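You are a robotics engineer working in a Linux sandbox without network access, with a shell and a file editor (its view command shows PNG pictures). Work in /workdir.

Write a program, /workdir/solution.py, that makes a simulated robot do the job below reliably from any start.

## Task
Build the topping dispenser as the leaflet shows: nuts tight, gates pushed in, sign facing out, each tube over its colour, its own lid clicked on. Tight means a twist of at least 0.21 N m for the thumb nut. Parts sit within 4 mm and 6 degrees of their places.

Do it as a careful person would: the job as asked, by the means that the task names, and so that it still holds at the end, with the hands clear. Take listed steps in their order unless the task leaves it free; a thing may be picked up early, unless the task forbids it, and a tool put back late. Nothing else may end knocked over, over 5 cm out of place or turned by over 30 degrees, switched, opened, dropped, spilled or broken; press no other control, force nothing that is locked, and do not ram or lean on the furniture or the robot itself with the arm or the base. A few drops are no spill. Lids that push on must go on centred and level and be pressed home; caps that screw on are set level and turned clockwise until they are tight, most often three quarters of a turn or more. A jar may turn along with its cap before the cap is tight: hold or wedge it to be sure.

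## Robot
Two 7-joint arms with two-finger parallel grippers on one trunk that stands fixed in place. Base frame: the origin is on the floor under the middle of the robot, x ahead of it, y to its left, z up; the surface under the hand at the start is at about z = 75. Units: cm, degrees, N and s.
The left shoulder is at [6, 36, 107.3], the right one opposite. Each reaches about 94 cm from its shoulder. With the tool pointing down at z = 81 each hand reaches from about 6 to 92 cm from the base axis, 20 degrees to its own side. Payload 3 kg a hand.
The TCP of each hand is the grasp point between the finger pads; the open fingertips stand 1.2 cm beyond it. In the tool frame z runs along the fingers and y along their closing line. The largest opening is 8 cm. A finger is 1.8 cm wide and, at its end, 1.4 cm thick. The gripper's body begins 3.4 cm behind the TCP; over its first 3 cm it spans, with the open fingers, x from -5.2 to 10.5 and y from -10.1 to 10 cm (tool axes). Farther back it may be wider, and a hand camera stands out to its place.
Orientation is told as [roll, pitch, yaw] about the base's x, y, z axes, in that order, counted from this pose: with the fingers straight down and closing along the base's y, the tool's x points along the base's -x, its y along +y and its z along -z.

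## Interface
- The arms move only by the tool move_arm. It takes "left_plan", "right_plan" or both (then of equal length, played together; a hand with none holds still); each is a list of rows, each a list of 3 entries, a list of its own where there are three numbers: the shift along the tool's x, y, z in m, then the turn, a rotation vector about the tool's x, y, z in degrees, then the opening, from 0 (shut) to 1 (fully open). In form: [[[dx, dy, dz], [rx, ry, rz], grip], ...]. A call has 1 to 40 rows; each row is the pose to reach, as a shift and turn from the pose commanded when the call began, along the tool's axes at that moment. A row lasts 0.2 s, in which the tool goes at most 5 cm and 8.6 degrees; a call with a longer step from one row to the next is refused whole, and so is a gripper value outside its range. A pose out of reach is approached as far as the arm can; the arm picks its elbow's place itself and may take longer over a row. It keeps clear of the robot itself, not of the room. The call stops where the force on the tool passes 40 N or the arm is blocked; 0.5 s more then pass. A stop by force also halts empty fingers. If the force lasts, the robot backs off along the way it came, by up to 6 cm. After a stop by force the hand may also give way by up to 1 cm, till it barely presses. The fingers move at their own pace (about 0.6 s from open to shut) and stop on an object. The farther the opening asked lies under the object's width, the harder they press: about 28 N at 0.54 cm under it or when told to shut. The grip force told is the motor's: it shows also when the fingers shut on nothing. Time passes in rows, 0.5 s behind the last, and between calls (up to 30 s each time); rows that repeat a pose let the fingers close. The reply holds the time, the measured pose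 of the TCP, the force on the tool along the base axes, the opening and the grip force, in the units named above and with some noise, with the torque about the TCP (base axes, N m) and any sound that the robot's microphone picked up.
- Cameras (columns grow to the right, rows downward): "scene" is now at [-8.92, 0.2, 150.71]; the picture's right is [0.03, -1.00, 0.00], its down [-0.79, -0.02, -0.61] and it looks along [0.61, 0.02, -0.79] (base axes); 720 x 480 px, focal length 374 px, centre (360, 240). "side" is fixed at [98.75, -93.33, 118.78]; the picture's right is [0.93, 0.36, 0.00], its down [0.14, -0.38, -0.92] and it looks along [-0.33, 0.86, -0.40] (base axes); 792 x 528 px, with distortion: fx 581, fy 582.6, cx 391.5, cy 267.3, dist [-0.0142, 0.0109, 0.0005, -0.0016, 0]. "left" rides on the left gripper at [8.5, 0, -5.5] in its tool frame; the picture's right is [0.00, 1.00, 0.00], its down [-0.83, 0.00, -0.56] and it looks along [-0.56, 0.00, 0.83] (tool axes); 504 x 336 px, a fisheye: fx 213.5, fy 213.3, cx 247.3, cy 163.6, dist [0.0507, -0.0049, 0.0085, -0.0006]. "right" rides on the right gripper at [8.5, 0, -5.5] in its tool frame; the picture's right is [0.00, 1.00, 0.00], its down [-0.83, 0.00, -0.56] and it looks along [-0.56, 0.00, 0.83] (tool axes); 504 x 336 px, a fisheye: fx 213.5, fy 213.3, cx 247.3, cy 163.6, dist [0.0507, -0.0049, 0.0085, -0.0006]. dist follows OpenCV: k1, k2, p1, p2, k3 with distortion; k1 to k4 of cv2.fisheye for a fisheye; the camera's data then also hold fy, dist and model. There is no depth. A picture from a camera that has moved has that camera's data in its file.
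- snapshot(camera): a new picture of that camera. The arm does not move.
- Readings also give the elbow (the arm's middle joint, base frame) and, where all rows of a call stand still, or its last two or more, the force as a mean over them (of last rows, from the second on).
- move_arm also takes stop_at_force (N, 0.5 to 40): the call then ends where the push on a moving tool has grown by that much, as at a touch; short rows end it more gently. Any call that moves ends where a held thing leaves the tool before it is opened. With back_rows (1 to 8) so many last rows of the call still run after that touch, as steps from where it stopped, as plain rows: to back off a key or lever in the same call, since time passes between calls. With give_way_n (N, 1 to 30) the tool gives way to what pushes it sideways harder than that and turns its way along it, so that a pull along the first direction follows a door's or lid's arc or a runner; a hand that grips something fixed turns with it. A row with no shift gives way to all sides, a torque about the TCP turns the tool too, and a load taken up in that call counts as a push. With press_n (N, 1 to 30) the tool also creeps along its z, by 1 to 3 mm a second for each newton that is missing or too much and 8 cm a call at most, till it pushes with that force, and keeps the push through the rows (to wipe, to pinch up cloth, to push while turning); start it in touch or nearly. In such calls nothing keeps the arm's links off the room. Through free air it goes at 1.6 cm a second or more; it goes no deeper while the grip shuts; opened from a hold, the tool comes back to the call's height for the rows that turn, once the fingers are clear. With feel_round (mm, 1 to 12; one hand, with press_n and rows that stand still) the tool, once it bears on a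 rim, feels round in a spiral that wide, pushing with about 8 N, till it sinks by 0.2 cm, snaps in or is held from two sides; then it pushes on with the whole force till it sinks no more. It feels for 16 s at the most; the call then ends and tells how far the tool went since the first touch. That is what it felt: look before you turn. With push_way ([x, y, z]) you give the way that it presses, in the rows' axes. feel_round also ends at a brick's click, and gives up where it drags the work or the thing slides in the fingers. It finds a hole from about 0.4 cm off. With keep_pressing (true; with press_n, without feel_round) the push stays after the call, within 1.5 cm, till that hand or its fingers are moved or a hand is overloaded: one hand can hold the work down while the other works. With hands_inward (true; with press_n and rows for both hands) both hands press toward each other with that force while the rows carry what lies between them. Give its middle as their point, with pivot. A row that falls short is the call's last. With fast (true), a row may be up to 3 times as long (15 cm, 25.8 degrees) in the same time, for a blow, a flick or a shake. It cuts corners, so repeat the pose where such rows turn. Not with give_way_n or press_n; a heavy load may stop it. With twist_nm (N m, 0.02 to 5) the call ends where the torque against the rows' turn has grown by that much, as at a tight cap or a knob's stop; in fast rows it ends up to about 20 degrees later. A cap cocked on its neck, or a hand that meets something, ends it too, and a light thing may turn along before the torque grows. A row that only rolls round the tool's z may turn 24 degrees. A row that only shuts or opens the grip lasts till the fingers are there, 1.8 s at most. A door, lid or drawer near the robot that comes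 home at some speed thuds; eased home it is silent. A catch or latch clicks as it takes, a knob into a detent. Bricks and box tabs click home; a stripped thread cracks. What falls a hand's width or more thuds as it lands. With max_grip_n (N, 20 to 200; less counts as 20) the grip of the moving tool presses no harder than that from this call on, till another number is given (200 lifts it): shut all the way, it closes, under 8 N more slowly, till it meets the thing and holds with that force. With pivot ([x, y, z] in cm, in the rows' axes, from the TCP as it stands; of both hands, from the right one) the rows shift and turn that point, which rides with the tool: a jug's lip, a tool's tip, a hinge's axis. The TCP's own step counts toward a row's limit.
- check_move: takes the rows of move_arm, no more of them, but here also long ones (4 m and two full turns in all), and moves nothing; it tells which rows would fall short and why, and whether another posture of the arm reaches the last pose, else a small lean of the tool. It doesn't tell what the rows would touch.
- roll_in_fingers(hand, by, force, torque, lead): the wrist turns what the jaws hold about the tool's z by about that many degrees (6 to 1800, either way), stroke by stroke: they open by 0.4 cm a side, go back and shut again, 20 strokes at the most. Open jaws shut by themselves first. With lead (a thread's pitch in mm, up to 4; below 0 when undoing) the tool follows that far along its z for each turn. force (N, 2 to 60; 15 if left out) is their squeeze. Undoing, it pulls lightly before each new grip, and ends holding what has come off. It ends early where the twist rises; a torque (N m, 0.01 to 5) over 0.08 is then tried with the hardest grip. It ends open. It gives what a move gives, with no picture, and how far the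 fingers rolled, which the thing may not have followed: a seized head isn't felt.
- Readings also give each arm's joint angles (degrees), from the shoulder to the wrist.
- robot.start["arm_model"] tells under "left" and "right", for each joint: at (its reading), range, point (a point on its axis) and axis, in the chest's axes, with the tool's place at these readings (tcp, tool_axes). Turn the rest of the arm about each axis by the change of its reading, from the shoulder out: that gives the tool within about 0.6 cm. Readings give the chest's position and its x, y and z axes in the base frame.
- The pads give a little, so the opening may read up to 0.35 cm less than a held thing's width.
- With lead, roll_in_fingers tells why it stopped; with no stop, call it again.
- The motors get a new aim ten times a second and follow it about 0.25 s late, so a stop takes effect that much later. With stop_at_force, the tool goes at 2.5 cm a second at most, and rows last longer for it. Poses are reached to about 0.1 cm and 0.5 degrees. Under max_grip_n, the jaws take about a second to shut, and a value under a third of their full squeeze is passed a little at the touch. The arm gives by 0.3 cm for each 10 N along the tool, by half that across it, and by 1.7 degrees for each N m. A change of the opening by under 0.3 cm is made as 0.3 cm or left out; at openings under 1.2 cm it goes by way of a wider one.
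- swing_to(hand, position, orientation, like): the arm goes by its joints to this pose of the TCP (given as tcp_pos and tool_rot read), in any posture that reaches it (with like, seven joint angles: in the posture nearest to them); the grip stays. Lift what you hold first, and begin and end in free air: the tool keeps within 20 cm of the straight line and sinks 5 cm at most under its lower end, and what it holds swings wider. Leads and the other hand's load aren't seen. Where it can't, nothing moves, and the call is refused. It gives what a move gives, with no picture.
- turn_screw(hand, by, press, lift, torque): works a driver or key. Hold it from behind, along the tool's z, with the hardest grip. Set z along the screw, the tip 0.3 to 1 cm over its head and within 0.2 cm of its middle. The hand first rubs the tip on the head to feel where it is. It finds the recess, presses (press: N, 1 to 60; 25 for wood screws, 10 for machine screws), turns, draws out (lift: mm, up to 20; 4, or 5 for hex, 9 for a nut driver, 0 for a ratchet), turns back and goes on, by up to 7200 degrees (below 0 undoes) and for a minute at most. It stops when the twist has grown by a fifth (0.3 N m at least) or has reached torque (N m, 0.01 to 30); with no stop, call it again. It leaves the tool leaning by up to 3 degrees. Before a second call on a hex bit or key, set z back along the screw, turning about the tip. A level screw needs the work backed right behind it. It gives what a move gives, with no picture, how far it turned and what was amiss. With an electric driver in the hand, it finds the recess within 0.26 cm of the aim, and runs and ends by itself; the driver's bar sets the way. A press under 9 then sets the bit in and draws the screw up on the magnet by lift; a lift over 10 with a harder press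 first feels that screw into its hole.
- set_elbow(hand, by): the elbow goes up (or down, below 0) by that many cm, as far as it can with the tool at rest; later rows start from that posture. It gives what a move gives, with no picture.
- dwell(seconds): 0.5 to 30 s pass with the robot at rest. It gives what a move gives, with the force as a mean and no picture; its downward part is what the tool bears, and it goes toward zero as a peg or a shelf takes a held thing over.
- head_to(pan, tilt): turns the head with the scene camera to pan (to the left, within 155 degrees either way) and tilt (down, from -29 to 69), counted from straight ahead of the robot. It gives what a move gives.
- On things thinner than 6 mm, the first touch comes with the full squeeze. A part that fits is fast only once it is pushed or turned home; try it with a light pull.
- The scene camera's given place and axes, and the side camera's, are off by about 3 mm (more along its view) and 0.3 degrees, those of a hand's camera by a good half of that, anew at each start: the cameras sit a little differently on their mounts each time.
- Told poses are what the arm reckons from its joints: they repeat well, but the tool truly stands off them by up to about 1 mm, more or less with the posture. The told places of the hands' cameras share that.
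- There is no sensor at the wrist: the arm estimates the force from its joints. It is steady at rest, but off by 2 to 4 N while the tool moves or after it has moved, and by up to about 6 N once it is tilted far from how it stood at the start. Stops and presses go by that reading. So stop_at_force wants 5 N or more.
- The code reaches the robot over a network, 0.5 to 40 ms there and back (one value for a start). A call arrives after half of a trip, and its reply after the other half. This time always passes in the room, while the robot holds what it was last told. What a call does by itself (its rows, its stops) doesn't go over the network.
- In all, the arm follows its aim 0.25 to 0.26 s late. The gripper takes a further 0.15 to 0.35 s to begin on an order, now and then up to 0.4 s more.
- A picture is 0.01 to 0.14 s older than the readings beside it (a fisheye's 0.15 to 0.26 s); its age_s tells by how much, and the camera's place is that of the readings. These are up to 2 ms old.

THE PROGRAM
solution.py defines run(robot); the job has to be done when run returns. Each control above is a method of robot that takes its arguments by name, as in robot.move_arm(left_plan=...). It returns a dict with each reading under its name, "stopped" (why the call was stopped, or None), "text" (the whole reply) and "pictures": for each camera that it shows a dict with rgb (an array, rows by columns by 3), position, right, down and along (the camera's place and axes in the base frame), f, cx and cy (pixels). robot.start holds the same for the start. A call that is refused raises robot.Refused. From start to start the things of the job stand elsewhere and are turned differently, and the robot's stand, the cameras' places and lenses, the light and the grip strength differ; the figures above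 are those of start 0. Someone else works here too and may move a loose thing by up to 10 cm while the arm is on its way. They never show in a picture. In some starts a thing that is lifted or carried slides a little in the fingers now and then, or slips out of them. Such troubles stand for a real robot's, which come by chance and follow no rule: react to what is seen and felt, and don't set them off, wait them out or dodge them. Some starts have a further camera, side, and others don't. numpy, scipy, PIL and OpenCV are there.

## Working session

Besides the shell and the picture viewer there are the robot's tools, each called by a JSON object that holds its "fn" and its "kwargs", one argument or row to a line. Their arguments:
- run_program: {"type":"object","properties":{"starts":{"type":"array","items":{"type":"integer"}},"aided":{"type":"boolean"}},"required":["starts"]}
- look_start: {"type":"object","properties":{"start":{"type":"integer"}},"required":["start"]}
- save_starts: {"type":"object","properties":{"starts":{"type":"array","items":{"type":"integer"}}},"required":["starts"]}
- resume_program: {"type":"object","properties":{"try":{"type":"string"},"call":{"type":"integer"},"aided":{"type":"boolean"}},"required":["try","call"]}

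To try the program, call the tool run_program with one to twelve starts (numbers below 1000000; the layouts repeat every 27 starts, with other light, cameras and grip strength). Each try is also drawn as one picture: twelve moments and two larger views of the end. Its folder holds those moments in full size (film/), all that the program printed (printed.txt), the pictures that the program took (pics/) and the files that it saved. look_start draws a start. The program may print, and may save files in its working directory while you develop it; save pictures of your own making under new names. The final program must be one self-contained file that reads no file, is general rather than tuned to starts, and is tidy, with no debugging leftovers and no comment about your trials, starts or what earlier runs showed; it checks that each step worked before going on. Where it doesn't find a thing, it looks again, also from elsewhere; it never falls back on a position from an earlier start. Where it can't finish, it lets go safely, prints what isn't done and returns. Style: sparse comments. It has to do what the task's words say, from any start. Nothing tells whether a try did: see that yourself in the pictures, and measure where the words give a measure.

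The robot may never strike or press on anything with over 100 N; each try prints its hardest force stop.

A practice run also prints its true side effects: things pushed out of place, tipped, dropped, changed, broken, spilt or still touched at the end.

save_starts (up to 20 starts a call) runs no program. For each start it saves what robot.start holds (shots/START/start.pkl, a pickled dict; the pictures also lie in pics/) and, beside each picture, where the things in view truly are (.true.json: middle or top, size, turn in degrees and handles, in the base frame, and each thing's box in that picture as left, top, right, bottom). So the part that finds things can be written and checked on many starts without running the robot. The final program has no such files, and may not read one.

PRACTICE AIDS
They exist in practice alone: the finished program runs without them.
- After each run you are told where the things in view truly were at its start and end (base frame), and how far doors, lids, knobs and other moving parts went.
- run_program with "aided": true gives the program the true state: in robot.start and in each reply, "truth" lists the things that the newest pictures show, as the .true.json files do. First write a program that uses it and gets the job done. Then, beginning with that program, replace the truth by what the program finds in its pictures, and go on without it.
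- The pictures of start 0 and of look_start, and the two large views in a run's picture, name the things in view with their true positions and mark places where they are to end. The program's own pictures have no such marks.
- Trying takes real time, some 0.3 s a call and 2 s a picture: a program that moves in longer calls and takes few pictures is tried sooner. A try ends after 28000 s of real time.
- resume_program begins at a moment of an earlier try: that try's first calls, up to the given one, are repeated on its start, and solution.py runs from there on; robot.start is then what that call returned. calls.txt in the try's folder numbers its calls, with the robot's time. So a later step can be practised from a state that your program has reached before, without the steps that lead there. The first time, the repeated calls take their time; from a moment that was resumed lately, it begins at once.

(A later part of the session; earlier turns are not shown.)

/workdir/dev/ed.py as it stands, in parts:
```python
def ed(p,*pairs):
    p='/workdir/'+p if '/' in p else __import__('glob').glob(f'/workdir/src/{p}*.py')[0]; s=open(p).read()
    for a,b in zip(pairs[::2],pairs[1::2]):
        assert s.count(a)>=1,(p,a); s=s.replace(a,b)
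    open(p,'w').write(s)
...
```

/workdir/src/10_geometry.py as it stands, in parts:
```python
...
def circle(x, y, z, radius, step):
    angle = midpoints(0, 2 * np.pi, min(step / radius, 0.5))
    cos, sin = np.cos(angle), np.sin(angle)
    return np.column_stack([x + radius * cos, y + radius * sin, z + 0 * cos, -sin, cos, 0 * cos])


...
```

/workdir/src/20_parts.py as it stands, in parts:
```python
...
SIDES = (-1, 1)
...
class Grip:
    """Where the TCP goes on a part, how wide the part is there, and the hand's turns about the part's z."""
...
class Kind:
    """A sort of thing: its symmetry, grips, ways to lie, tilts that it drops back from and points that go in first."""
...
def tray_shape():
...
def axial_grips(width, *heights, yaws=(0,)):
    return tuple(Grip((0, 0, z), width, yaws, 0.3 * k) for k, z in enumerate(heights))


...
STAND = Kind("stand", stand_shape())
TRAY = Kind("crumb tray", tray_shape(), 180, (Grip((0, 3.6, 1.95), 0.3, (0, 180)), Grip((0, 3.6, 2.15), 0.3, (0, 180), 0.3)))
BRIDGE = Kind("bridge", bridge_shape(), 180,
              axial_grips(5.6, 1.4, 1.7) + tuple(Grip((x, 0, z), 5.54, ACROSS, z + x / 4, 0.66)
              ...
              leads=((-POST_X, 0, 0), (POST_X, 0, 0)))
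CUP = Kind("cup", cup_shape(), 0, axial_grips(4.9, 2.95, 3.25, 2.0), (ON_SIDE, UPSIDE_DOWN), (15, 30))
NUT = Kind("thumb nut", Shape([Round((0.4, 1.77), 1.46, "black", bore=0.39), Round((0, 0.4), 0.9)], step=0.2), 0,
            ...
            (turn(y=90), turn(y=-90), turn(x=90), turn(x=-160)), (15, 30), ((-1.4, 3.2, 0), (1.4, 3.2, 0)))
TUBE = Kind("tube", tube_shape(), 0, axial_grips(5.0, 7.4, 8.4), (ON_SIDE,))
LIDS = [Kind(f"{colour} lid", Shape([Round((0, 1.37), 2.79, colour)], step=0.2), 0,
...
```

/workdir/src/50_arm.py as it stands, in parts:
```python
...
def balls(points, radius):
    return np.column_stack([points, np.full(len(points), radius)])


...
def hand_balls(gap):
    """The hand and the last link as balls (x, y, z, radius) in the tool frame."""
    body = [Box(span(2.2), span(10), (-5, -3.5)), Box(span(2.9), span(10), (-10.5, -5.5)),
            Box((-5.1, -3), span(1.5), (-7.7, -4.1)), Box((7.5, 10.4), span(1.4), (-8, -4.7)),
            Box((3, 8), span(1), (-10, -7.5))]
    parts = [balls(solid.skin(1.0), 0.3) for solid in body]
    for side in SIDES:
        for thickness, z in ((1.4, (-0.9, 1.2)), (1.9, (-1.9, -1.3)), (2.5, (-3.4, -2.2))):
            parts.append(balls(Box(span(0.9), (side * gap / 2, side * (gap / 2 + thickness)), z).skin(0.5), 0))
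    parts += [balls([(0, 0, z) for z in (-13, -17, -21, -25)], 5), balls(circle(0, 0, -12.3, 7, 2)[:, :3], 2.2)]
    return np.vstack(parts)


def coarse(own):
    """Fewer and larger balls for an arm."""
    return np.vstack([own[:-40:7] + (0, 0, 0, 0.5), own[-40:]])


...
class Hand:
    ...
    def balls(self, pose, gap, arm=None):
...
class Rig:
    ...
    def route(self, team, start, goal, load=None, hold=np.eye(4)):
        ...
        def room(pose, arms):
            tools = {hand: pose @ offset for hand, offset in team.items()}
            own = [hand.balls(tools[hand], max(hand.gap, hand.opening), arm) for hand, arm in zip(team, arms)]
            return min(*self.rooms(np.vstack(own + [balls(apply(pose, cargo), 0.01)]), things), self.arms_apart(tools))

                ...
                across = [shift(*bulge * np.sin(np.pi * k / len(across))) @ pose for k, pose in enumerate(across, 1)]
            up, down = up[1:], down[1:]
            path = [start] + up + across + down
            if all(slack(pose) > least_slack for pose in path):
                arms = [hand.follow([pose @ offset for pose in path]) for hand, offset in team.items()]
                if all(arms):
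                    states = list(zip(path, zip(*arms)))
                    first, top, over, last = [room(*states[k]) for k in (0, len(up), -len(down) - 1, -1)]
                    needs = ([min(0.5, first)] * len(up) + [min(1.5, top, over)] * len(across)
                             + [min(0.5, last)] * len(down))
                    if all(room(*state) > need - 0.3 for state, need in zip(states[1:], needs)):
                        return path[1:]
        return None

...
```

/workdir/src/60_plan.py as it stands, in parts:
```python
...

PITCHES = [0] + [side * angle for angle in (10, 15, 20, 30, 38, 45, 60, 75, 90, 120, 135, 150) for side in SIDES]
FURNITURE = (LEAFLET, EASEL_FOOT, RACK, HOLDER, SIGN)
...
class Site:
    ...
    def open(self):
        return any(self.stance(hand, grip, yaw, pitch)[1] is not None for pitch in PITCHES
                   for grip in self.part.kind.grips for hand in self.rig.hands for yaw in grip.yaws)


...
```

```bash
cd /workdir && cat src/30_view.py src/40_find.py
```

```text
# ---------------------------------------------------------------- pictures and edge fitting

PLAN_FOCAL, PLAN_HALF = 170, 290
COLOURS = ("grey", "black", "filled", "orange", "wood", *FLAVOURS)


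def ramp(value, zero, one):
    return np.clip((value - zero) / (one - zero), 0, 1)


def likeness(colour, tone):
    """How well tones (logarithms of RGB over the table's grey) match a named colour."""
    red, green, blue = tone[..., 0], tone[..., 1], tone[..., 2]
    redness, yellowness, light = red - green, (red + green) / 2 - blue, (red + green + blue) / 3
    hue, chroma = np.degrees(np.arctan2(yellowness, redness)), np.hypot(redness, yellowness)
    if colour == "grey":
        return ramp(chroma, 0.34, 0.22) * ramp(light, -1.1, -0.6)
    if colour == "black":
        return ramp(chroma, 0.3, 0.18) * ramp(light, -0.15, -0.55)
    if colour == "filled":
        return np.max([likeness(name, tone) for name in ("black", "pink", "green")], axis=0)
    low, high, least = {"pink": (-25, 20, 0.25), "brown": (25, 65, 0.12), "orange": (40, 75, 0.65),
                        "wood": (55, 88, 0.28), "green": (98, 170, 0.25)}[colour]
    match = ramp(hue, low - 10, low) * ramp(hue, high + 10, high) * ramp(chroma, 0.55 * least, least)
    if colour == "orange":
        return match * ramp(redness, 0.25, 0.36)
    return match * ramp(light, -0.1, -0.45) if colour == "brown" else match


def fingertip_edges():
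    """The sharp edges of the open hand's black pads, in the tool frame."""
    ends = [((0.88, 4.15, 1.0), (0.88, 4.7, 1.0)), ((0.88, 4.917, 0.9), (0.88, 4.933, -0.35)),
            ((0.6, 4.771, -0.55), (-0.7, 4.765, -0.55)), ((-0.88, 4.1, -0.48), (-0.88, 4.6, -0.48))]
    return np.vstack([segment(*np.array(pair) * (1, side, 1), 0.1) for side in SIDES for pair in ends])


PADS = Shape([], [fingertip_edges()], step=0.2)


@lru_cache(maxsize=None)
def hand_outline(gap):
    solids = [Box(span(2.6), span(10.3), (-10, -3.2))]
    for side in SIDES:
        solids += [Box(span(1.1), (side * (gap / 2 - 0.1), side * (gap / 2 + 1.6)), (-1, 1.35)),
                   Box(span(1.3), (side * gap / 2, side * (gap / 2 + 2.6)), (-3.4, -0.3))]
    return Shape(solids)


class View:
    """A picture from a hand's fisheye camera."""

    def __init__(self, picture, tool, mount, gap, grey=None):
        self.tool, self.pose, self.hand = tool, tool @ mount, hand_outline(round(gap, 1))
        self.focal = np.array([picture["f"], picture["fy"]], np.float32)
        self.middle = np.array([picture["cx"], picture["cy"]], np.float32)
        self.lens = np.array([*picture["dist"][::-1], 1], np.float32)
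        self.rgb = cv2.GaussianBlur(np.asarray(picture["rgb"], np.float32), (0, 0), 0.6)
        self.grey = np.median(self.rgb[:200, 80:-80], axis=(0, 1)) if grey is None else grey
        self.carried = []

    def in_tool_frame(self):
        view = copy.copy(self)
        view.tool, view.pose, view.carried = np.eye(4), inverse(self.tool) @ self.pose, []
        return view

    def remount(self, correction):
        self.pose = self.pose @ correction
        vars(self).pop("plan", None)

    @property
    def eye(self):
        return self.pose[:3, 3]

    def pixels(self, local):
        off_axis = np.hypot(local[..., 0], local[..., 1]) + 1e-6
        angle = np.minimum(np.arctan2(off_axis, local[..., 2]), 1.6)
        scale = angle * np.polyval(self.lens, angle * angle) / off_axis
        return local[..., :2] * scale[..., None] * self.focal + self.middle

    def project(self, points):
        return self.pixels(apply(inverse(self.pose), points))

    def covers(self, pixels, border=3):
        height, width = self.rgb.shape[:2]
        offset = (pixels - self.middle) / self.focal
        return ((pixels[..., 0] > border) & (pixels[..., 0] < width - 1 - border) & (pixels[..., 1] > border)
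                & (pixels[..., 1] < height - 1 - border)
                & (np.hypot(offset[..., 0], offset[..., 1]) < 1.15 - border / self.focal[0]))

    def unhidden(self, points, blockers):
        keep = np.ones(len(points), bool)
        for shape, pose in [(self.hand, self.tool), *self.carried, *blockers]:
            way, offset = points - self.eye, apply(pose, shape.centre) - self.eye
            nearest = way * np.clip(way @ offset / (way ** 2).sum(1), 0, 1)[:, None]
            close = keep & (np.linalg.norm(nearest - offset, axis=1) < shape.radius)
            if close.any():
                keep[close] = ~shape.hides(apply(inverse(pose), points[close]), apply(inverse(pose), self.eye))
        return keep

    def tones(self, pixels):
        rgb = cv2.remap(self.rgb, pixels.astype(np.float32), None, cv2.INTER_LINEAR)
        return np.log((rgb + 12) / (self.grey + 12))

    def plan_mask(self, things):
        mask = np.ones((2 * PLAN_HALF, 2 * PLAN_HALF), np.uint8)
        for thing in things:
            for corners in thing.kind.shape.hulls:
                rays = apply(thing.pose, corners) - self.eye
                pixels = rays[:, 1::-1] / np.maximum(-rays[:, 2:], 1) * PLAN_FOCAL + PLAN_HALF
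                cv2.fillConvexPoly(mask, cv2.convexHull(np.round(pixels).astype(np.int32)), 0)
        return cv2.erode(mask, None, iterations=2)

    @cached_property
    def plan(self):
        """The picture's colours and edges as if the camera had looked straight down, weighted by steepness."""
        marks = (np.arange(2 * PLAN_HALF, dtype=np.float32) - PLAN_HALF) / PLAN_FOCAL
        rays = np.stack(np.broadcast_arrays(marks[:, None], marks, np.float32(-1)), -1)
        pixels = self.pixels(rays @ self.pose[:3, :3].astype(np.float32))
        few = rays[2::4, 2::4]
        hidden = ~self.unhidden(self.eye + 30 * few.reshape(-1, 3), [])
        hidden = cv2.dilate(hidden.reshape(few.shape[:2]).astype(np.uint8), None).repeat(4, 0).repeat(4, 1)
        weight, tones = (self.covers(pixels) & (hidden == 0)) / (rays ** 2).sum(-1) ** 2, self.tones(pixels)
        layers = {colour: (likeness(colour, tones) * weight * 255 + 0.5).astype(np.uint8) for colour in COLOURS}
        along_x, along_y = [cv2.Scharr(tones, -1, k, 1 - k) / 32 for k in (0, 1)]
        doubled = np.dstack([(along_y ** 2 - along_x ** 2).mean(2), (-2 * along_x * along_y).mean(2)])
        doubled *= (255 * weight / (np.linalg.norm(doubled, axis=2) + 0.02 ** 2))[..., None]
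        return dict(layers, weight=(255 * weight + 0.5).astype(np.uint8), edges=np.round(doubled).astype(np.int16))


class Matches:
    """The image edges that lie near the visible edges of a shape."""

    def __init__(self, view, shape, pose, reach, blockers=()):
        edges = PADS.lines[0] if shape is PADS else shape.outline(apply(inverse(pose), view.eye))
        points = apply(pose, edges[:, :3])
        pixels = view.project(points)
        along = view.project(apply(pose, edges[:, :3] + 0.02 * edges[:, 3:6])) - pixels
        length = np.linalg.norm(along, axis=1) + 1e-9
        keep = view.covers(pixels, reach + 2)
        keep &= length > 0.3 * 0.02 * view.focal[0] / np.linalg.norm(points - view.eye, axis=1)
        if shape is not PADS:
            keep[keep] = view.unhidden(points[keep], blockers)
        self.view, self.edges, self.pixels = view, edges[keep], pixels[keep]
        along = along[keep] / length[keep, None]
        self.normals = along[:, ::-1] * [1, -1]
        self.weight = np.minimum(1, length[keep] / 0.02 * shape.step / 4)
        self.offsets = self.gains = self.merits = np.zeros((0, 2 + reach // 3))
        if keep.any():
            self._scan(along, reach)

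    def _scan(self, along, reach):
        steps = np.arange(-reach - 1, reach + 1.01, 0.5)
        grid = self.pixels[:, None] + steps[:, None] * self.normals[:, None]
        profile = np.mean([cv2.remap(self.view.rgb, (grid + side * along[:, None]).astype(np.float32), None,
                                     cv2.INTER_CUBIC) for side in (-1.2, 0, 1.2)], axis=0)
        slope = np.sqrt(((profile[:, 2:] - profile[:, :-2]) ** 2).mean(2))
        left, mid, right = slope[:, :-2], slope[:, 1:-1], slope[:, 2:]
        peak = (mid > left) & (mid >= right)
        offsets = steps[2:-2] + np.where(peak, 0.25 * (left - right) / (left - 2 * mid + right - 1e-9), 0)
        power = np.where(peak, mid / (1.5 + 0.015 * profile[:, 2:-2].mean(2)), 0) ** 2
        gains = self.weight[:, None] * power / (power + 1 + 0.1 * cv2.dilate(power, np.ones((1, 13), np.uint8)))
        strongest = np.argsort(-power, axis=1)[:, :self.offsets.shape[1]]
        self.offsets, self.gains, self.merits = [np.take_along_axis(values, strongest, 1)
                                                 for values in (offsets, gains, gains * (power / 25) ** 0.3)]

    def across(self, pixels):
        return ((pixels - self.pixels) * self.normals).sum(1)

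    def trust(self, moved=0.0, width=1.0):
        return (self.gains * np.exp(-0.5 * ((self.offsets.T - moved).T / width) ** 2)).max(1)


def settle(matches, moved, sigma, prior, widths, starts=1, scatter=1.0):
    """Robust least squares, from some starts, for the change that puts model edges on image edges.

    moved(change) gives the edge points' movements across their edges, one array for each Matches.
    """
    free = np.flatnonzero(sigma)
    base = np.concatenate(moved(0 * sigma))
    jacobian = np.column_stack([(np.concatenate(moved(0.01 * sigma * np.eye(len(sigma))[k])) - base) / 0.01
                                for k in free])
    offsets = np.concatenate([match.offsets for match in matches]) - base[:, None]
    merits = 0.5 * np.concatenate([match.merits for match in matches])
    if starts > 1 and len(base) > 300:
        jacobian, offsets, merits = [thinned(rows, 300) for rows in (jacobian, offsets, merits * len(base) / 300)]
    centre, rows = prior[free] / sigma[free], np.arange(len(offsets))
    changes = np.random.default_rng(0).normal(0, scatter, (starts, len(free))) * np.linspace(0, 1, starts)[:, None] ** 0.5
    for width in np.repeat(widths, 3):
        misses = (offsets / width).astype(np.float32) - (changes @ jacobian.T / width).astype(np.float32)[..., None]
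        pulls = merits.astype(np.float32) * np.exp(-0.5 * np.minimum(misses ** 2, 50))
        trust, target = pulls.max(2), offsets[rows, pulls.argmax(2)]
        scores = trust.sum(1) - (changes - centre) ** 2 @ np.full(len(free), 0.5)
        weighted = trust[:, None] * jacobian.T
        changes = np.linalg.solve(weighted @ jacobian + np.eye(len(free)),
                                  weighted @ target[..., None] + centre[:, None])[..., 0]
    change = 0 * sigma
    change[free] = changes[scores.argmax()] * sigma[free]
    return change


def agreement(matches, width=1.0):
    return sum(match.trust(width=width).sum() for match in matches) / (sum(match.weight.sum() for match in matches) + 3)


def fit(shape, guess, views, sigma, blockers=(), reach=6, about=(0, 0, 0), starts=1):
    """Refines a pose by its edges, turning it about one of its points. Also gives the share of the edges found."""
    pose = guess = guess @ shift(*about)
    back = inverse(shift(*about))
    rounds = (reach, [3, 2, 1.2][:2 + (starts > 1)], starts, 1), (6, [1.8, 1.2, 0.9], 1 + starts // 6, 0.2), (4, [1, 0.7], 1, 0)
    for search, *options in rounds:
        matches = [Matches(view, shape, pose @ back, search, blockers) for view in views]

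        def moved(change):
            return [match.across(match.view.project(apply(nudged(pose, change) @ back, match.edges[:, :3])))
                    for match in matches]

        pose = nudged(pose, settle(matches, moved, np.array(sigma, float), difference(pose, guess), *options))
    return pose @ back, agreement([Matches(view, shape, pose @ back, 4, blockers) for view in views])


def align_with_fingertips(views):
    """Shifts the camera of some open-handed views so that the fingertips appear where they are."""
    matches = [Matches(view.in_tool_frame(), PADS, np.eye(4), 16) for view in views]

    def trust(error):
        return sum(match.trust(match.across(match.view.project(match.edges[:, :3] + error)), 1.2).sum()
                   for match in matches)

    marks = spread(-0.6, 0.6, 0.06)
    error = np.array(max(itertools.product((-0.2, 0, 0.2), marks, marks), key=trust))
    for view in views:
        view.remount(shift(*-error @ matches[0].view.pose[:3, :3]))


def calibrate(cameras, things):
    """Corrects cameras, each a list of open-handed views, so that they agree on the things and the fingertips."""
    sigma = np.array([[0.1, 0.1, 0.15, 0.2, 0.2, 0.2]] * len(cameras) + [[0.2, 0.2, 0, 0, 0, 1]] * len(things))
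    for widths in ([2.5, 1.8], [1.4, 1], [0.8]):
        sightings = []
        for c, views in enumerate(cameras):
            sightings += [(c, c, Matches(view, PADS, view.tool, 5)) for view in views[:6]]
            for t, thing in enumerate(things, len(cameras)):
                blockers = [(other.kind.shape, other.pose) for other in things if other is not thing]
                sightings += [(c, t, Matches(view, thing.kind.shape, thing.pose, 5, blockers)) for view in views
                              if np.linalg.norm(view.eye - thing.centre) < 50 and tilt_of(thing.pose) < 1
                              and thing.kind.shape.radius < 19]

        def moved(change):
            changes, result = change.reshape(-1, 6), []
            for c, t, match in sightings:
                pixels = match.pixels
                if changes[[c, t]].any():
                    place = match.view.tool if t == c else nudged(things[t - len(cameras)].pose, changes[t])
                    camera = match.view.pose @ nudged(np.eye(4), changes[c])
                    pixels = match.view.pixels(apply(inverse(camera) @ place, match.edges[:, :3]))
                result.append(match.across(pixels))
            return result

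        best = settle([match for _, _, match in sightings], moved, sigma.ravel(), 0 * sigma.ravel(), widths)
        for views, change in zip(cameras, best.reshape(-1, 6)):
            for view in views:
                view.remount(nudged(np.eye(4), change))
        for thing, change in zip(things, best.reshape(-1, 6)[len(cameras):]):
            thing.pose = nudged(thing.pose, change)


# ---------------------------------------------------------------- finding things

class Sweep:
    """The edges and colours of several views, laid over each other level by level on a grid."""
    CELL = 0.35
    BINS = 12
    TOP = 13

    def __init__(self, views, low, high, masked=()):
        self.views, self.low = views, np.array(low, float)
        self.size = np.ceil((high - self.low) / self.CELL).astype(int)
        self.masks = [view.plan_mask(masked) for view in views]
        self.planes = {}

    def blend(self, level, layer):
        total = np.int16(0)
        for view, mask in zip(self.views, self.masks):
            zoom = PLAN_FOCAL / max(view.eye[2] - TABLE_Z - level * self.CELL, 2)
            corner = (self.low - view.eye[:2]) * zoom + PLAN_HALF
            mapping = np.array([[zoom * self.CELL, 0, corner[1]], [0, zoom * self.CELL, corner[0]]])
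            total = total + cv2.warpAffine(cv2.copyTo(view.plan[layer], mask), mapping, self.size[::-1].tolist(),
                                           flags=cv2.INTER_LINEAR | cv2.WARP_INVERSE_MAP)
        return total

    def plane(self, level, layer):
        """In per cent, a colour's share, or for a number the evidence of edges that run that way."""
        planes = self.planes.setdefault(level, {})
        if not planes:
            planes["scale"] = 100 / (self.blend(level, "weight") + np.float32(8))
        if layer in COLOURS and layer not in planes:
            planes[layer] = (self.blend(level, layer) * planes["scale"]).astype(np.int8)
        elif layer not in planes:
            first, second = [part * planes["scale"] for part in cv2.split(self.blend(level, "edges"))]
            for k, angle in enumerate(np.linspace(0, 2 * np.pi, self.BINS, endpoint=False, dtype=np.float32)):
                planes[k] = (first * np.cos(angle) + second * np.sin(angle)).astype(np.int8)
        return planes[layer]

    def total(self, cells, layers, low, high):
        result = np.zeros(high - low, np.int16)
        for (x, y, level), layer in zip(cells.tolist(), layers):
            x0, y0 = low[0] + x, low[1] + y
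            part = self.plane(level, layer)[max(x0, 0):max(high[0] + x, 0), max(y0, 0):max(high[1] + y, 0)]
            x0, y0 = max(-x0, 0), max(-y0, 0)
            result[x0:x0 + part.shape[0], y0:y0 + part.shape[1]] += part
        return result / np.float32(100 * len(cells))

    def proposals(self, kind, rest, count, centre=None, reach=None, yaws=None):
        """The likeliest poses of a kind that lies as rest says, but anywhere and turned any way."""
        shape = kind.shape
        rest = shift(*-apply(rest, shape.centre)[:2]) @ rest
        edges, (spots, colours) = shape.outline(apply(inverse(rest), [0, 0, 60])), shape.painted(None, 60)
        edges = thinned(edges[apply(rest, edges[:, :3])[:, 2] < self.TOP], 150)
        spots, colours = [part[apply(rest, spots)[:, 2] < self.TOP] for part in (spots, colours)]
        low, high = np.zeros(2, int), self.size
        if centre is not None:
            low, high = [np.clip((centre[:2] + side * reach - self.low) / self.CELL, 0, self.size).astype(int)
                         for side in SIDES]
            if (low == high).any():
                return []
        yaws = yaws or (0, max(kind.period, 1) if abs(rest[2, 2]) > 0.99 else 360)
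        best, best_yaw = np.full(high - low, -1, np.float32), np.zeros(high - low, np.float32)
        for yaw in np.arange(*yaws, np.degrees(0.6 / shape.radius)):
            pose = turn(z=yaw) @ rest
            ways = edges[:, 3:] @ pose[:3, :3].T
            bins = np.round(np.arctan2(ways[:, 1], ways[:, 0]) / np.pi * self.BINS).astype(int) % self.BINS
            score = self.total(np.round(apply(pose, edges[:, :3]) / self.CELL).astype(int), bins.tolist(), low, high)
            score *= 0.1 + self.total(np.round(apply(pose, spots) / self.CELL).astype(int), colours, low, high)
            best_yaw[score > best] = yaw
            np.maximum(best, score, out=best)
        peaks = np.argwhere(best == cv2.dilate(best, np.ones((7, 7), np.uint8)))
        peaks = peaks[np.argsort(-best[tuple(peaks.T)])[:count]]
        return [(best[x, y], shift(*self.low + (low + (x, y)) * self.CELL, TABLE_Z) @ turn(z=best_yaw[x, y]) @ rest)
                for x, y in peaks]


ON_TABLE = (0.4, 0.4, 0, 0, 0, 4)


def best_views(shape, pose, views, blockers, count):
    points = apply(pose, thinned(shape.skin, 30))
    worth = [(view.covers(view.project(points)) & view.unhidden(points, blockers)).mean()
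             / np.linalg.norm(points.mean(0) - view.eye) for view in views]
    return [views[k] for k in np.argsort(worth)[::-1][:count] if worth[k] >= 0.3 * max(worth)]


def colour_match(shape, pose, views, blockers):
    matches = []
    for view in views:
        points, colours = shape.painted(apply(inverse(pose), view.eye), 200)
        points = apply(pose, points)
        pixels = view.project(points)
        seen = view.covers(pixels) & view.unhidden(points, blockers)
        for colour in set(colours):
            chosen = seen & (colours == colour)
            if chosen.any():
                matches.extend(likeness(colour, view.tones(pixels[None, chosen]))[0])
    return sum(matches) / (len(matches) + 2)


def examine(kind, guess, views, others, sigma=ON_TABLE, **search):
    """Fits a kind near a guess. The thing's score tells how well it matches the pictures."""
    blockers = [(other.kind.shape, other.pose) for other in others]
    views = best_views(kind.shape, guess, views, blockers, 4 if kind.shape.radius < 8 else 8)
    pose, edges = fit(kind.shape, guess, views, sigma, blockers, **search)
    return Thing(kind, pose, edges * colour_match(kind.shape, pose, views, blockers) ** 0.5)


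def overlaps(thing, others, depth=0.25):
    for other in others:
        if other.kind in (RACK, HOLDER) and thing.pose[2, 3] > TABLE_Z + 0.4 and tilt_of(thing.pose) < 5:
            continue
        offset = np.linalg.norm(thing.centre - other.centre)
        if offset < thing.kind.shape.radius + other.kind.shape.radius:
            for first, second in ((thing, other), (other, thing)):
                distances = first.distance(second.surface(400))
                if offset < 2.2 or distances.min() < -depth or (distances < 0).mean() > 0.5 * depth:
                    return True
    return False


def candidates(kind, rests, sweep, known, table, count):
    found = []
    for rest in rests:
        free = (pose for _, pose in sweep.proposals(kind, rest, 60)
                if on_table(table, pose[:3, 3]) and not overlaps(Thing(kind, pose), known, 0.6))
        found += [examine(kind, pose, sweep.views, known) for pose in itertools.islice(free, count)]
    return found


def in_rack(kinds, rack, sweep, known):
    found = []
    for kind, (x, y, _, floor) in itertools.product(kinds & {TUBE, VALVE}, RACK_HOLES):
        for _, pose in sweep.proposals(kind, shift(z=floor), 1, apply(rack.pose, (x, y, 0)), 1):
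            found.append(examine(kind, pose, sweep.views, known))
    return found


def on_table(table, points, border=0.0):
    return (np.abs(apply(inverse(table.pose), points)[..., :2]) < TABLE_HALF - border).all()


def accept(found, wanted, known, least):
    """Moves the best of the found things that don't run into each other from wanted to known."""
    for thing in sorted(found, key=lambda thing: -thing.score):
        if thing.score >= least and thing.kind in wanted and not overlaps(thing, known):
            wanted.remove(thing.kind)
            known.append(thing)


def colourfulness(sign, views, blockers):
    """The evidence that the sign's front shows a pink and a green label; below zero where it is seen blank."""
    points, total = apply(sign, [[(middle + x, -0.25, 1.8) for x in spread(-2.4, 2.4, 0.2)] for middle in (0, 6)]), 0
    for view in views:
        pixels = view.project(points)
        pink, green = view.tones(pixels) @ [1, -1, 0]
        seen = view.covers(pixels).all(0) & view.unhidden(points[0], blockers) & view.unhidden(points[1], blockers)
        total += max(-unit(view.eye - sign[:3, 3]) @ sign[:3, 1], 0) ** 2 * (pink - green - 0.17) @ seen
    return total


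def pinkness(tube, views, others):
    """Ranks a tube's filling from green (low) to pink (high). The wall is clear only where seen face on."""
    blockers = [(other.kind.shape, other.pose) for other in others if other is not tube]
    wall = np.vstack([circle(0, 0, z, 2.5, 0.5)[:, :3] for z in (3.6, 4.6, 5.6, 6.6)])
    points, normals = apply(tube.pose, wall), wall * [0.4, 0.4, 0] @ tube.pose[:3, :3].T
    values, weights = [], []
    for view in views:
        way, pixels = view.eye - points, view.project(points)
        facing = np.maximum((way * normals).sum(1) / np.linalg.norm(way, axis=1), 0)
        weights.append(facing ** 4 * (view.covers(pixels) & view.unhidden(points, blockers)) + 1e-9)
        values.append(view.tones(pixels[None])[0] @ [0.75, -1.25, 0.5])
    return np.average(values, weights=weights)
```

```bash
cd /workdir && cat dev/lib.py dev/dry.py dev/dry_stubs.py dev/dryall.sh dev/ed.py dev/sl.sh
```

```text
import os; os.environ.update(OPENBLAS_NUM_THREADS="1")
import sys,glob,json,time; sys.path.insert(0,'/workdir/dev')
from cam import load
from mont import mont
for _f in sorted(glob.glob('/workdir/src/[0-9]*.py')): exec(compile(open(_f).read(),_f,'exec'))
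exec(open('/workdir/dev/harness.py').read())
NAMES={'dispenser stand':STAND,'crumb tray':TRAY,'dispenser bridge':BRIDGE,'topping sign':SIGN,'topping cup':CUP,'valve body':VALVE,'slide gate':GATE,'chocolate chip tube':TUBE,'sprinkle tube':TUBE,'pistachio tube':TUBE}
def truth(s):
    th=[]
    for f in sorted(glob.glob(f'/workdir/shots/{s}/pics/*.true.json')):
        for t in json.load(open(f))['things']:
            if not any(u['name']==t['name'] and u.get('centre')==t.get('centre') for u in th): th.append(t)
    return th
MOUNT=shift(8.5,0,-5.5)@turn(y=-34.2)@turn(z=90)
def fview(f,gap=8.):
    p=load(f); told=np.eye(4); told[:3]=np.column_stack([p[k] for k in("right","down","along","position")])
    m=shift(*([-.11,-.03,.03] if 'left' in f else [.04,.02,.06]))@MOUNT
    v=View(p,told@inverse(m),m,gap); v.name=f; return v
def sviews(s):
    vs=[fview(f) for f in sorted(glob.glob(f'/workdir/runs/008_start{s}/pics/*t.png')+glob.glob(f'/workdir/runs/01[01]_start{s}/pics/*t.png')) if '000_' not in f]
    for h in('left','right'):
        own=[v for v in vs if h in v.name]; align_with_fingertips(own); g=np.median([v.grey for v in own],0)
        for v in own: v.grey=g
    return vs
SS=(0,1,2,4,5,9,12,14,18,21,23,26)
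def bench(s): return undump(pickle.load(open(f'/workdir/benches/{s}.pkl','rb')))
COL={'stand':(0,0,0),'crumb tray':(150,150,150),'bridge':(60,150,200),'cup':(200,200,200),'thumb nut':(40,40,40),'valve body':(200,120,80),'slide gate':(0,120,255),'tube':(160,60,160),'brown lid':(30,60,100),'pink lid':(180,130,255),'green lid':(40,170,40),'rack':(110,190,220),'leaflet':(215,235,215),'easel':(190,215,190),'table':(240,240,240),'wall':(100,100,100)}
def plot(b,title='',k=3.6,ghosts=()):
    c=b.table.pose[:2,3]; W,H=int(128*k),int(86*k); im=np.full((H,W,3),255,'u1')
    px=lambda p:np.round(np.stack([W/2-(p[...,1]-c[1])*k,H/2-(p[...,0]-c[0])*k],-1)).astype('i4')
    for t in [b.table,b.wall]+b.every(EASEL_FOOT)+[t for t in b.things if t.kind is not EASEL_FOOT]:
        for h in t.kind.shape.hulls: cv2.fillConvexPoly(im,cv2.convexHull(px(apply(t.pose,h))),COL.get(t.kind.name,(0,0,220)))
        if t.kind is STAND: cv2.line(im,*map(tuple,px(apply(t.pose,[(-9,-5,0),(9,-5,0)])).tolist()),(255,255,255),1)
    for t in ghosts: cv2.polylines(im,[cv2.convexHull(px(apply(t.pose,t.kind.shape.hulls[0])))],True,(0,0,255))
    for y in(-36,36): cv2.circle(im,tuple(px(np.array([6,y])).tolist()),int(80*k),(255,180,180))
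    cv2.putText(im,str(title),(20,18),0,.6,(0,0,255),2); return im
class FakeRobot:
    Refused=KeyError
    def __init__(s): s.start=pickle.load(open('/workdir/shots/0/start.pkl','rb'))
def offline(b):
    rig=Rig(FakeRobot()); rig.bench=b
    for h in rig.hands: rig.reply[h.name+'_tcp_pos']=h.rest[:3,3].tolist(); rig.reply[h.name+'_tool_rot']=[0,0,0]
    return rig,Planner(rig)
def records(run):
    d=glob.glob(f'/workdir/runs/{run}')[0]; out={}
    with open(d+'/views.pkl','rb') as f:
        while True:
            try: r=pickle.load(f)
            except EOFError: break
            r['dir']=d; out[r['call']]=r
    return out
def rview(r):
    fs=sorted(glob.glob(r['dir']+'/pics/*t.png'),key=lambda f:int(f.split('/')[-1].split('_')[0]))[r['pic']-1:r['pic']+2]
    f=min(fs,key=lambda f:np.linalg.norm(json.load(open(f[:-3]+'json'))['position']-(r['tool']@r['mount'])[:3,3])); v=View(load(f),r['tool'],r['mount'],r['gap'],r['grey']); v.name=f
    return v,(undump(r['things']) if r['things'] else None)
def grid(v,pose,axis,at,a0,a1,b0,b1,s,gamma=1.,tick=1.):
    i,j={'z':(0,1),'y':(0,2),'x':(1,2)}[axis]; a,b=np.meshgrid(np.arange(a0,a1,1/s),np.arange(b1,b0,-1/s)); Q=np.full(a.shape+(3,),float(at)); Q[...,i]=a; Q[...,j]=b
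    im=cv2.remap(v.rgb[...,::-1].copy(),v.project(apply(pose,Q)).astype('f4'),None,cv2.INTER_CUBIC); im=(255*np.clip(im/255,0,1)**gamma).astype('u1')
    A,B=[np.arange(np.ceil(l/tick)*tick,h,tick) for l,h in((a0,a1),(b0,b1))]
    for a in A:
        for b in B: cv2.circle(im,(int(round((a-a0)*s)),int(round((b1-b)*s))),1,(0,0,255),-1)
        cv2.putText(im,'%g'%a,(int((a-a0)*s)-4,10),0,0.35,(0,0,255))
    for b in B: cv2.putText(im,'%g'%b,(0,int((b1-b)*s)+3),0,0.35,(0,0,255))
    return im
def builder(f):
    b=Builder(FakeRobot()); st=pickle.load(open('/workdir/runs/'+f+'.pkl','rb')); restore(b,st)
    for h in b.rig.hands: b.rig.reply.update({h.name+'_tcp_pos':h.rest[:3,3].tolist(),h.name+'_tool_rot':[0,0,0],h.name+'_joint angles':h.posture(h.rest)[0]})
    b.rig.reply.update(st.get('reply',{})); return b
def why(S,n=6):
    """best near-misses of a site"""
    rig=S.rig; out=[]
    for p,g,h in itertools.product(PITCHES,S.part.kind.grips,rig.hands):
        for y in g.yaws:
            for sy in S.part.kind.symmetries:
                t=S.part.pose@sy@pointing_down(g.centre,y,p)
                if lean_of(t)>S.most_lean+3 or h.slack(t)<-3: continue
                own=h.balls(t,g.width+g.play); r=rig.rooms(own,S.things); o=rig.other(h); ap=rig.rooms(np.vstack([coarse(own)+(0,0,z,0) for z in range(0,26,3)]),S.tall)
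                m={'slack':h.slack(t)-.4,'slack12':h.slack(raised(t,12))-.4,'table':over_table(own)-.1,'self':rig.rooms(own,[S.part])[0]-.1,S.things[r.argmin()].kind.name:r.min()-.35,'arms':rig.arms_apart({h:raised(t,12),o:o.rest})-3,'app_'+S.tall[ap.argmin()].kind.name:ap.min()-.2}
                out.append((-sum(min(v,0) for v in m.values()),'%s %s y%d p%d lean%.0f yaw%.0f '%(h.name,g.centre,y,p,lean_of(t),yaw_of(t))+' '.join('%s%.1f'%kv for kv in m.items() if kv[1]<0)))
    print(S.part.kind.name,P(S.part.pose),sum(o[0]==0 for o in out),'open'); [print('  ',o[1]) for o in sorted(out)[:n]]
"""dry.py STATE|layout...: runs the planning and motion logic on a kinematic stand-in, with perfect sight."""
exec(open('/workdir/dev/lib.py').read())
VERB='-v' in sys.argv; _S['quiet']=not VERB
class Dry(FakeRobot):
    def answer(s,**k): return dict(stopped=None,text='',**k)
    def put(s,h,pose,q):
        s.rig.reply.update({h.name+'_tcp_pos':pose[:3,3].copy(),h.name+'_tool_rot':Rotation.from_matrix((pose@FINGERS_DOWN)[:3,:3]).as_euler('xyz',True),h.name+'_joint angles':q})
    def move_arm(s,**a):
        s.calls+=1
        for h in s.rig.hands:
            rows=a.get(h.name+'_plan')
            if not rows: continue
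            p0=last=h.pose; q=h.reading('joint angles')
            for d,r,g in rows:
                pose=p0@shift(*np.array(d)*100)@turn(*r); dd,da=apart(last,pose); last=pose; s.rows+=1
                assert dd<5 and da<8.6,('long row',dd,da)
                for _ in range(2):
                    tool,pts,ax=h.chain(q); J=np.vstack([np.radians(np.cross(ax,tool[:3,3]-pts)).T,ax.T]); q=q+J.T@np.linalg.solve(J@J.T+1e-4*np.eye(6),difference(tool,pose))
                s.put(h,pose,q); T=[s.rig.bench.wall]+s.rig.bench.others(h.load,*[t for t in s.rig.bench.every(SIGN) if s.rig.other(h).load is t])
                if dd>.01 or da>.1:
                    own=h.balls(pose,h.gap,(pts[3],pts[4],ax[4]*np.sign(ax[4]@(pts[4]-pts[3])))); rm=s.rig.rooms(own,T)
                    if rm.min()<-.05 and not (g==0 and T[rm.argmin()].kind in (STAND,*LIDS) and not h.load) and T[rm.argmin()].kind is not SIGN: s.hits[(_S['step'],T[rm.argmin()].kind.name)]=round(min(rm.min(),s.hits.get((_S['step'],T[rm.argmin()].kind.name),0)),1)
            s.rig.reply[h.name+'_finger_gap']=g*8 if g else s.width
        return s.answer()
    def set_elbow(s,hand,by):
        h=s.rig.hands[hand=='right']; s.put(h,h.pose,np.array(h.posture(h.pose)[0])); return s.answer()
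    def swing_to(s,hand,**a): return s.set_elbow(hand,0)
    def roll_in_fingers(s,hand,**a): s.rig.reply[hand+'_finger_gap']=3.75; return dict(stopped='torque asked for',text='')
    def dwell(s,**a): return s.answer()
Rig.call=_call; Rig.look=lambda s,h:None
Worker.refit=lambda *a,**k:True; Worker.check_hold=lambda *a,**k:None; examine=lambda kind,pose,*a,**k:Thing(kind,pose)
exec(open('/workdir/dev/dry_stubs.py').read())
def dry(name):
    R=Dry(); R.calls=R.rows=0; R.hits={}; t0=time.time(); _S['step']=-1
    if '/' in name: B=builder(name); first=int(name[-2:])
    else:
        B=Builder(FakeRobot()); b=B.bench=B.rig.bench=bench(name); B.planner=Planner(B.rig); first=1
        if not b.every(SIGN): b.things.append(Thing(SIGN,b.the(HOLDER).pose@IN_HOLDER))
        sg=[t for t in truth(name) if 'sign' in t['name']][0]
        if abs(wrapped(yaw_of(b.the(HOLDER).pose)-sg['yaw']))>90: b.the(HOLDER).pose=b.the(HOLDER).pose@turn(z=180)
        b.the(SIGN).pose=b.the(HOLDER).pose@IN_HOLDER; b.the(SIGN).parent=b.the(HOLDER)
        for t in b.things:
            if t.kind in SMALL+LARGE and tilt_of(t.pose)<5: t.pose[2,3]=75+(.65 if t.pose[2,3]>75.35 else 0)
    R.rig=B.rig; B.rig.robot=R
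    if '/' not in name:
        for h in B.rig.hands: R.put(h,h.rest,np.array(h.posture(h.rest)[0]))
    out='ok'; notes=R.notes=[]
    for k,(nm,step) in enumerate(B.steps()):
        if k<first or k>LAST: continue
        _S['step']=k; log('STEP',k,nm)
        try: step()
        except Trouble as e:
            out='FAIL %d %s: %s [%s]'%(k,nm,e,' '.join(f.name for f in traceback.extract_tb(e.__traceback__)[2:]))
            if VERB: traceback.print_exc()
            pickle.dump(_state(B),open('/workdir/runs/dry/%s_%02d.pkl'%(name.split('/')[-1].split('_')[0],k),'wb'))
            break
    print(name,out,'calls',R.calls,'rows',R.rows,'%.0fs'%(time.time()-t0),' '.join(notes),' '.join('!%d:%s%.1f'%(a,b,v) for (a,b),v in R.hits.items()),flush=True); return B
LAST=int(os.environ.get('LAST',99))
if __name__=='__main__':
    for n in sys.argv[1:]:
        if n[0]!='-': B=dry(n)
_take=Worker.take
def _t(s,thing,plan):
    def p():
        g=plan()
        if g: s.rig.robot.width=g.grip.width
        return g
    return _take(s,thing,p)
Worker.take=_t
_relay=Worker.relay
def _r(s,thing,plan): s.rig.robot.notes.append('relay:%d:%s'%(_S['step'],thing.kind.name.split()[-1])); return _relay(s,thing,plan)
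Worker.relay=_r
Worker.look_round=lambda *a:[]
Builder.read_sign=lambda *a:None
Builder.squeeze=lambda s,team,sign:100*(15-abs(list(team.values())[0][0,3]))
_dp=Builder.draw_post
def _d(s,side,course,goal):
    s.rig.robot.width=1.8; a=s.bench.the(STAND).pose; _dp(s,side,course,goal); b=s.bench.the(STAND).pose
    s.rig.robot.notes.append('%s%.0f/%.0f'%(course.__name__[0],np.linalg.norm(post_of(a,side)-post_of(b,side)),apart(a,b)[1]))
Builder.draw_post=_d
#!/bin/bash
cd /workdir; L=${@:-$(seq 0 26)}; echo $L | tr ' ' '\n' | xargs -P 2 -n 1 timeout 500 python dev/dry.py 2>&1 | sed 's/relay://g; s/ _t / /; s/ _r / /' | grep "^[0-9]\|Error\|src/" | sort -nu | cut -c1-260
def ed(p,*pairs):
    p='/workdir/'+p if '/' in p else __import__('glob').glob(f'/workdir/src/{p}*.py')[0]; s=open(p).read()
    for a,b in zip(pairs[::2],pairs[1::2]):
        assert s.count(a)>=1,(p,a); s=s.replace(a,b)
    open(p,'w').write(s)
def cut(p,a,b,new=''):
    p=__import__('glob').glob(f'/workdir/src/{p}*.py')[0]; s=open(p).read(); i=s.index(a); j=s.index(b,i+1) if b else len(s)
    open(p,'w').write(s[:i]+new+s[j:])
#!/bin/bash
# short log: drops routine lines
W=${W:-330} /workdir/dev/lg.sh /workdir/runs/$1 "$2" | grep '^\[' | awk '/ take /{t=1} /gripped/{t=0; if(!ENVIRON["G"])next} /refit/{if(t&&$NF>0.4)next} /saf/{if(!/TOUCH|stopped|ound|eard/)next} {print}' | sed -E "s/\{'hand[^}]*\} //; s/, width=[0-9.]+//"
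```

```bash
cd /workdir && cat > /tmp/e.py <<'EOF'
exec(open('/workdir/dev/ed.py').read())
ed('50', '''balls(circle(0, 0, -12.3, 7, 2)[:, :3], 2.2)]''', '''balls([(-5, 5 * side, -12.6) for side in SIDES], 2.5)]''',
   '''own[:-40:7] + (0, 0, 0, 0.5), own[-40:]''', '''own[:-16:7] + (0, 0, 0, 0.5), own[-16:]''',
   '''                    needs = ([min(0.5, first)] * len(up) + [min(1.5, top, over)] * len(across)
                             + [min(0.5, last)] * len(down))
                    if all(room(*state) > need - 0.3 for state, need in zip(states[1:], needs)):''',
   '''                    needs = ([min(0.2, first - 0.3)] * len(up) + [np.clip(min(top, over) - 0.3, 0.2, 1.2)] * len(across)
                             + [np.clip(last - 0.3, 0, 0.2)] * len(down))
                    if all(room(*state) > need for state, need in zip(states[1:], needs)):''')
ed('20', '''TRAY = Kind("crumb tray", tray_shape(), 180, (Grip((0, 3.6, 1.95), 0.3, (0, 180)), Grip((0, 3.6, 2.15), 0.3, (0, 180), 0.3)))''',
   '''TRAY = Kind("crumb tray", tray_shape(), 180,
            tuple(Grip((x, 3.6, z), 0.3, (0, 180), z + abs(x)) for x in (0, -4, 4, -8, 8) for z in (1.95, 2.15)))''',
   '''axial_grips(5.0, 7.4, 8.4)''','''axial_grips(5.0, 7.4, 8.4, 6.0, 4.6)''',
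   '''axial_grips(4.9, 2.95, 3.25, 2.0)''','''axial_grips(4.9, 2.95, 3.25, 2.0, 1.3)''')
ed('60', '75, 90, 120','75, 90, 105, 120')
EOF
python /tmp/e.py; time dev/dryall.sh 2 4 5 10 16 20
```

```text
  File "/workdir/src/90_run.py", line 166, in fit
20 ok calls 367 rows 2582 42s 14:gate 21:holder 22:holder !4:stand-0.6 !21:green lid-0.1
real	2m12.920s
user	3m49.785s
sys	0m0.451s
```

```bash
cd /workdir && python dev/dry.py 16 2>&1 | tail -20
```

```text
    self.aim(hand, seat)
    ~~~~~~~~^^^^^^^^^^^^
  File "/workdir/src/70_handle.py", line 191, in aim
    go(hand, raised(seat.pose(seat.depth + 1.5) @ inverse(hand.hold), height))
    ~~^^^^^^^^^^^^^^^^^^^^^^^^^^^^^^^^^^^^^^^^^^^^^^^^^^^^^^^^^^^^^^^^^^^^^^^^
  File "/workdir/src/50_arm.py", line 287, in travel
    raise Trouble(f"the {hand.name} hand has no free way")
Trouble: the left hand has no free way

During handling of the above exception, another exception occurred:

Traceback (most recent call last):
  File "/workdir/dev/dry.py", line 61, in <module>
    if n[0]!='-': B=dry(n)
                    ~~~^^^
  File "/workdir/dev/dry.py", line 55, in dry
    pickle.dump(_state(B),open('/workdir/runs/dry/%s_%02d.pkl'%(name.split('/')[-1].split('_')[0],k),'wb'))
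                ~~~~~~^^^
  File "<string>", line 62, in _state
AttributeError: 'Bench' object has no attribute 'area'
```

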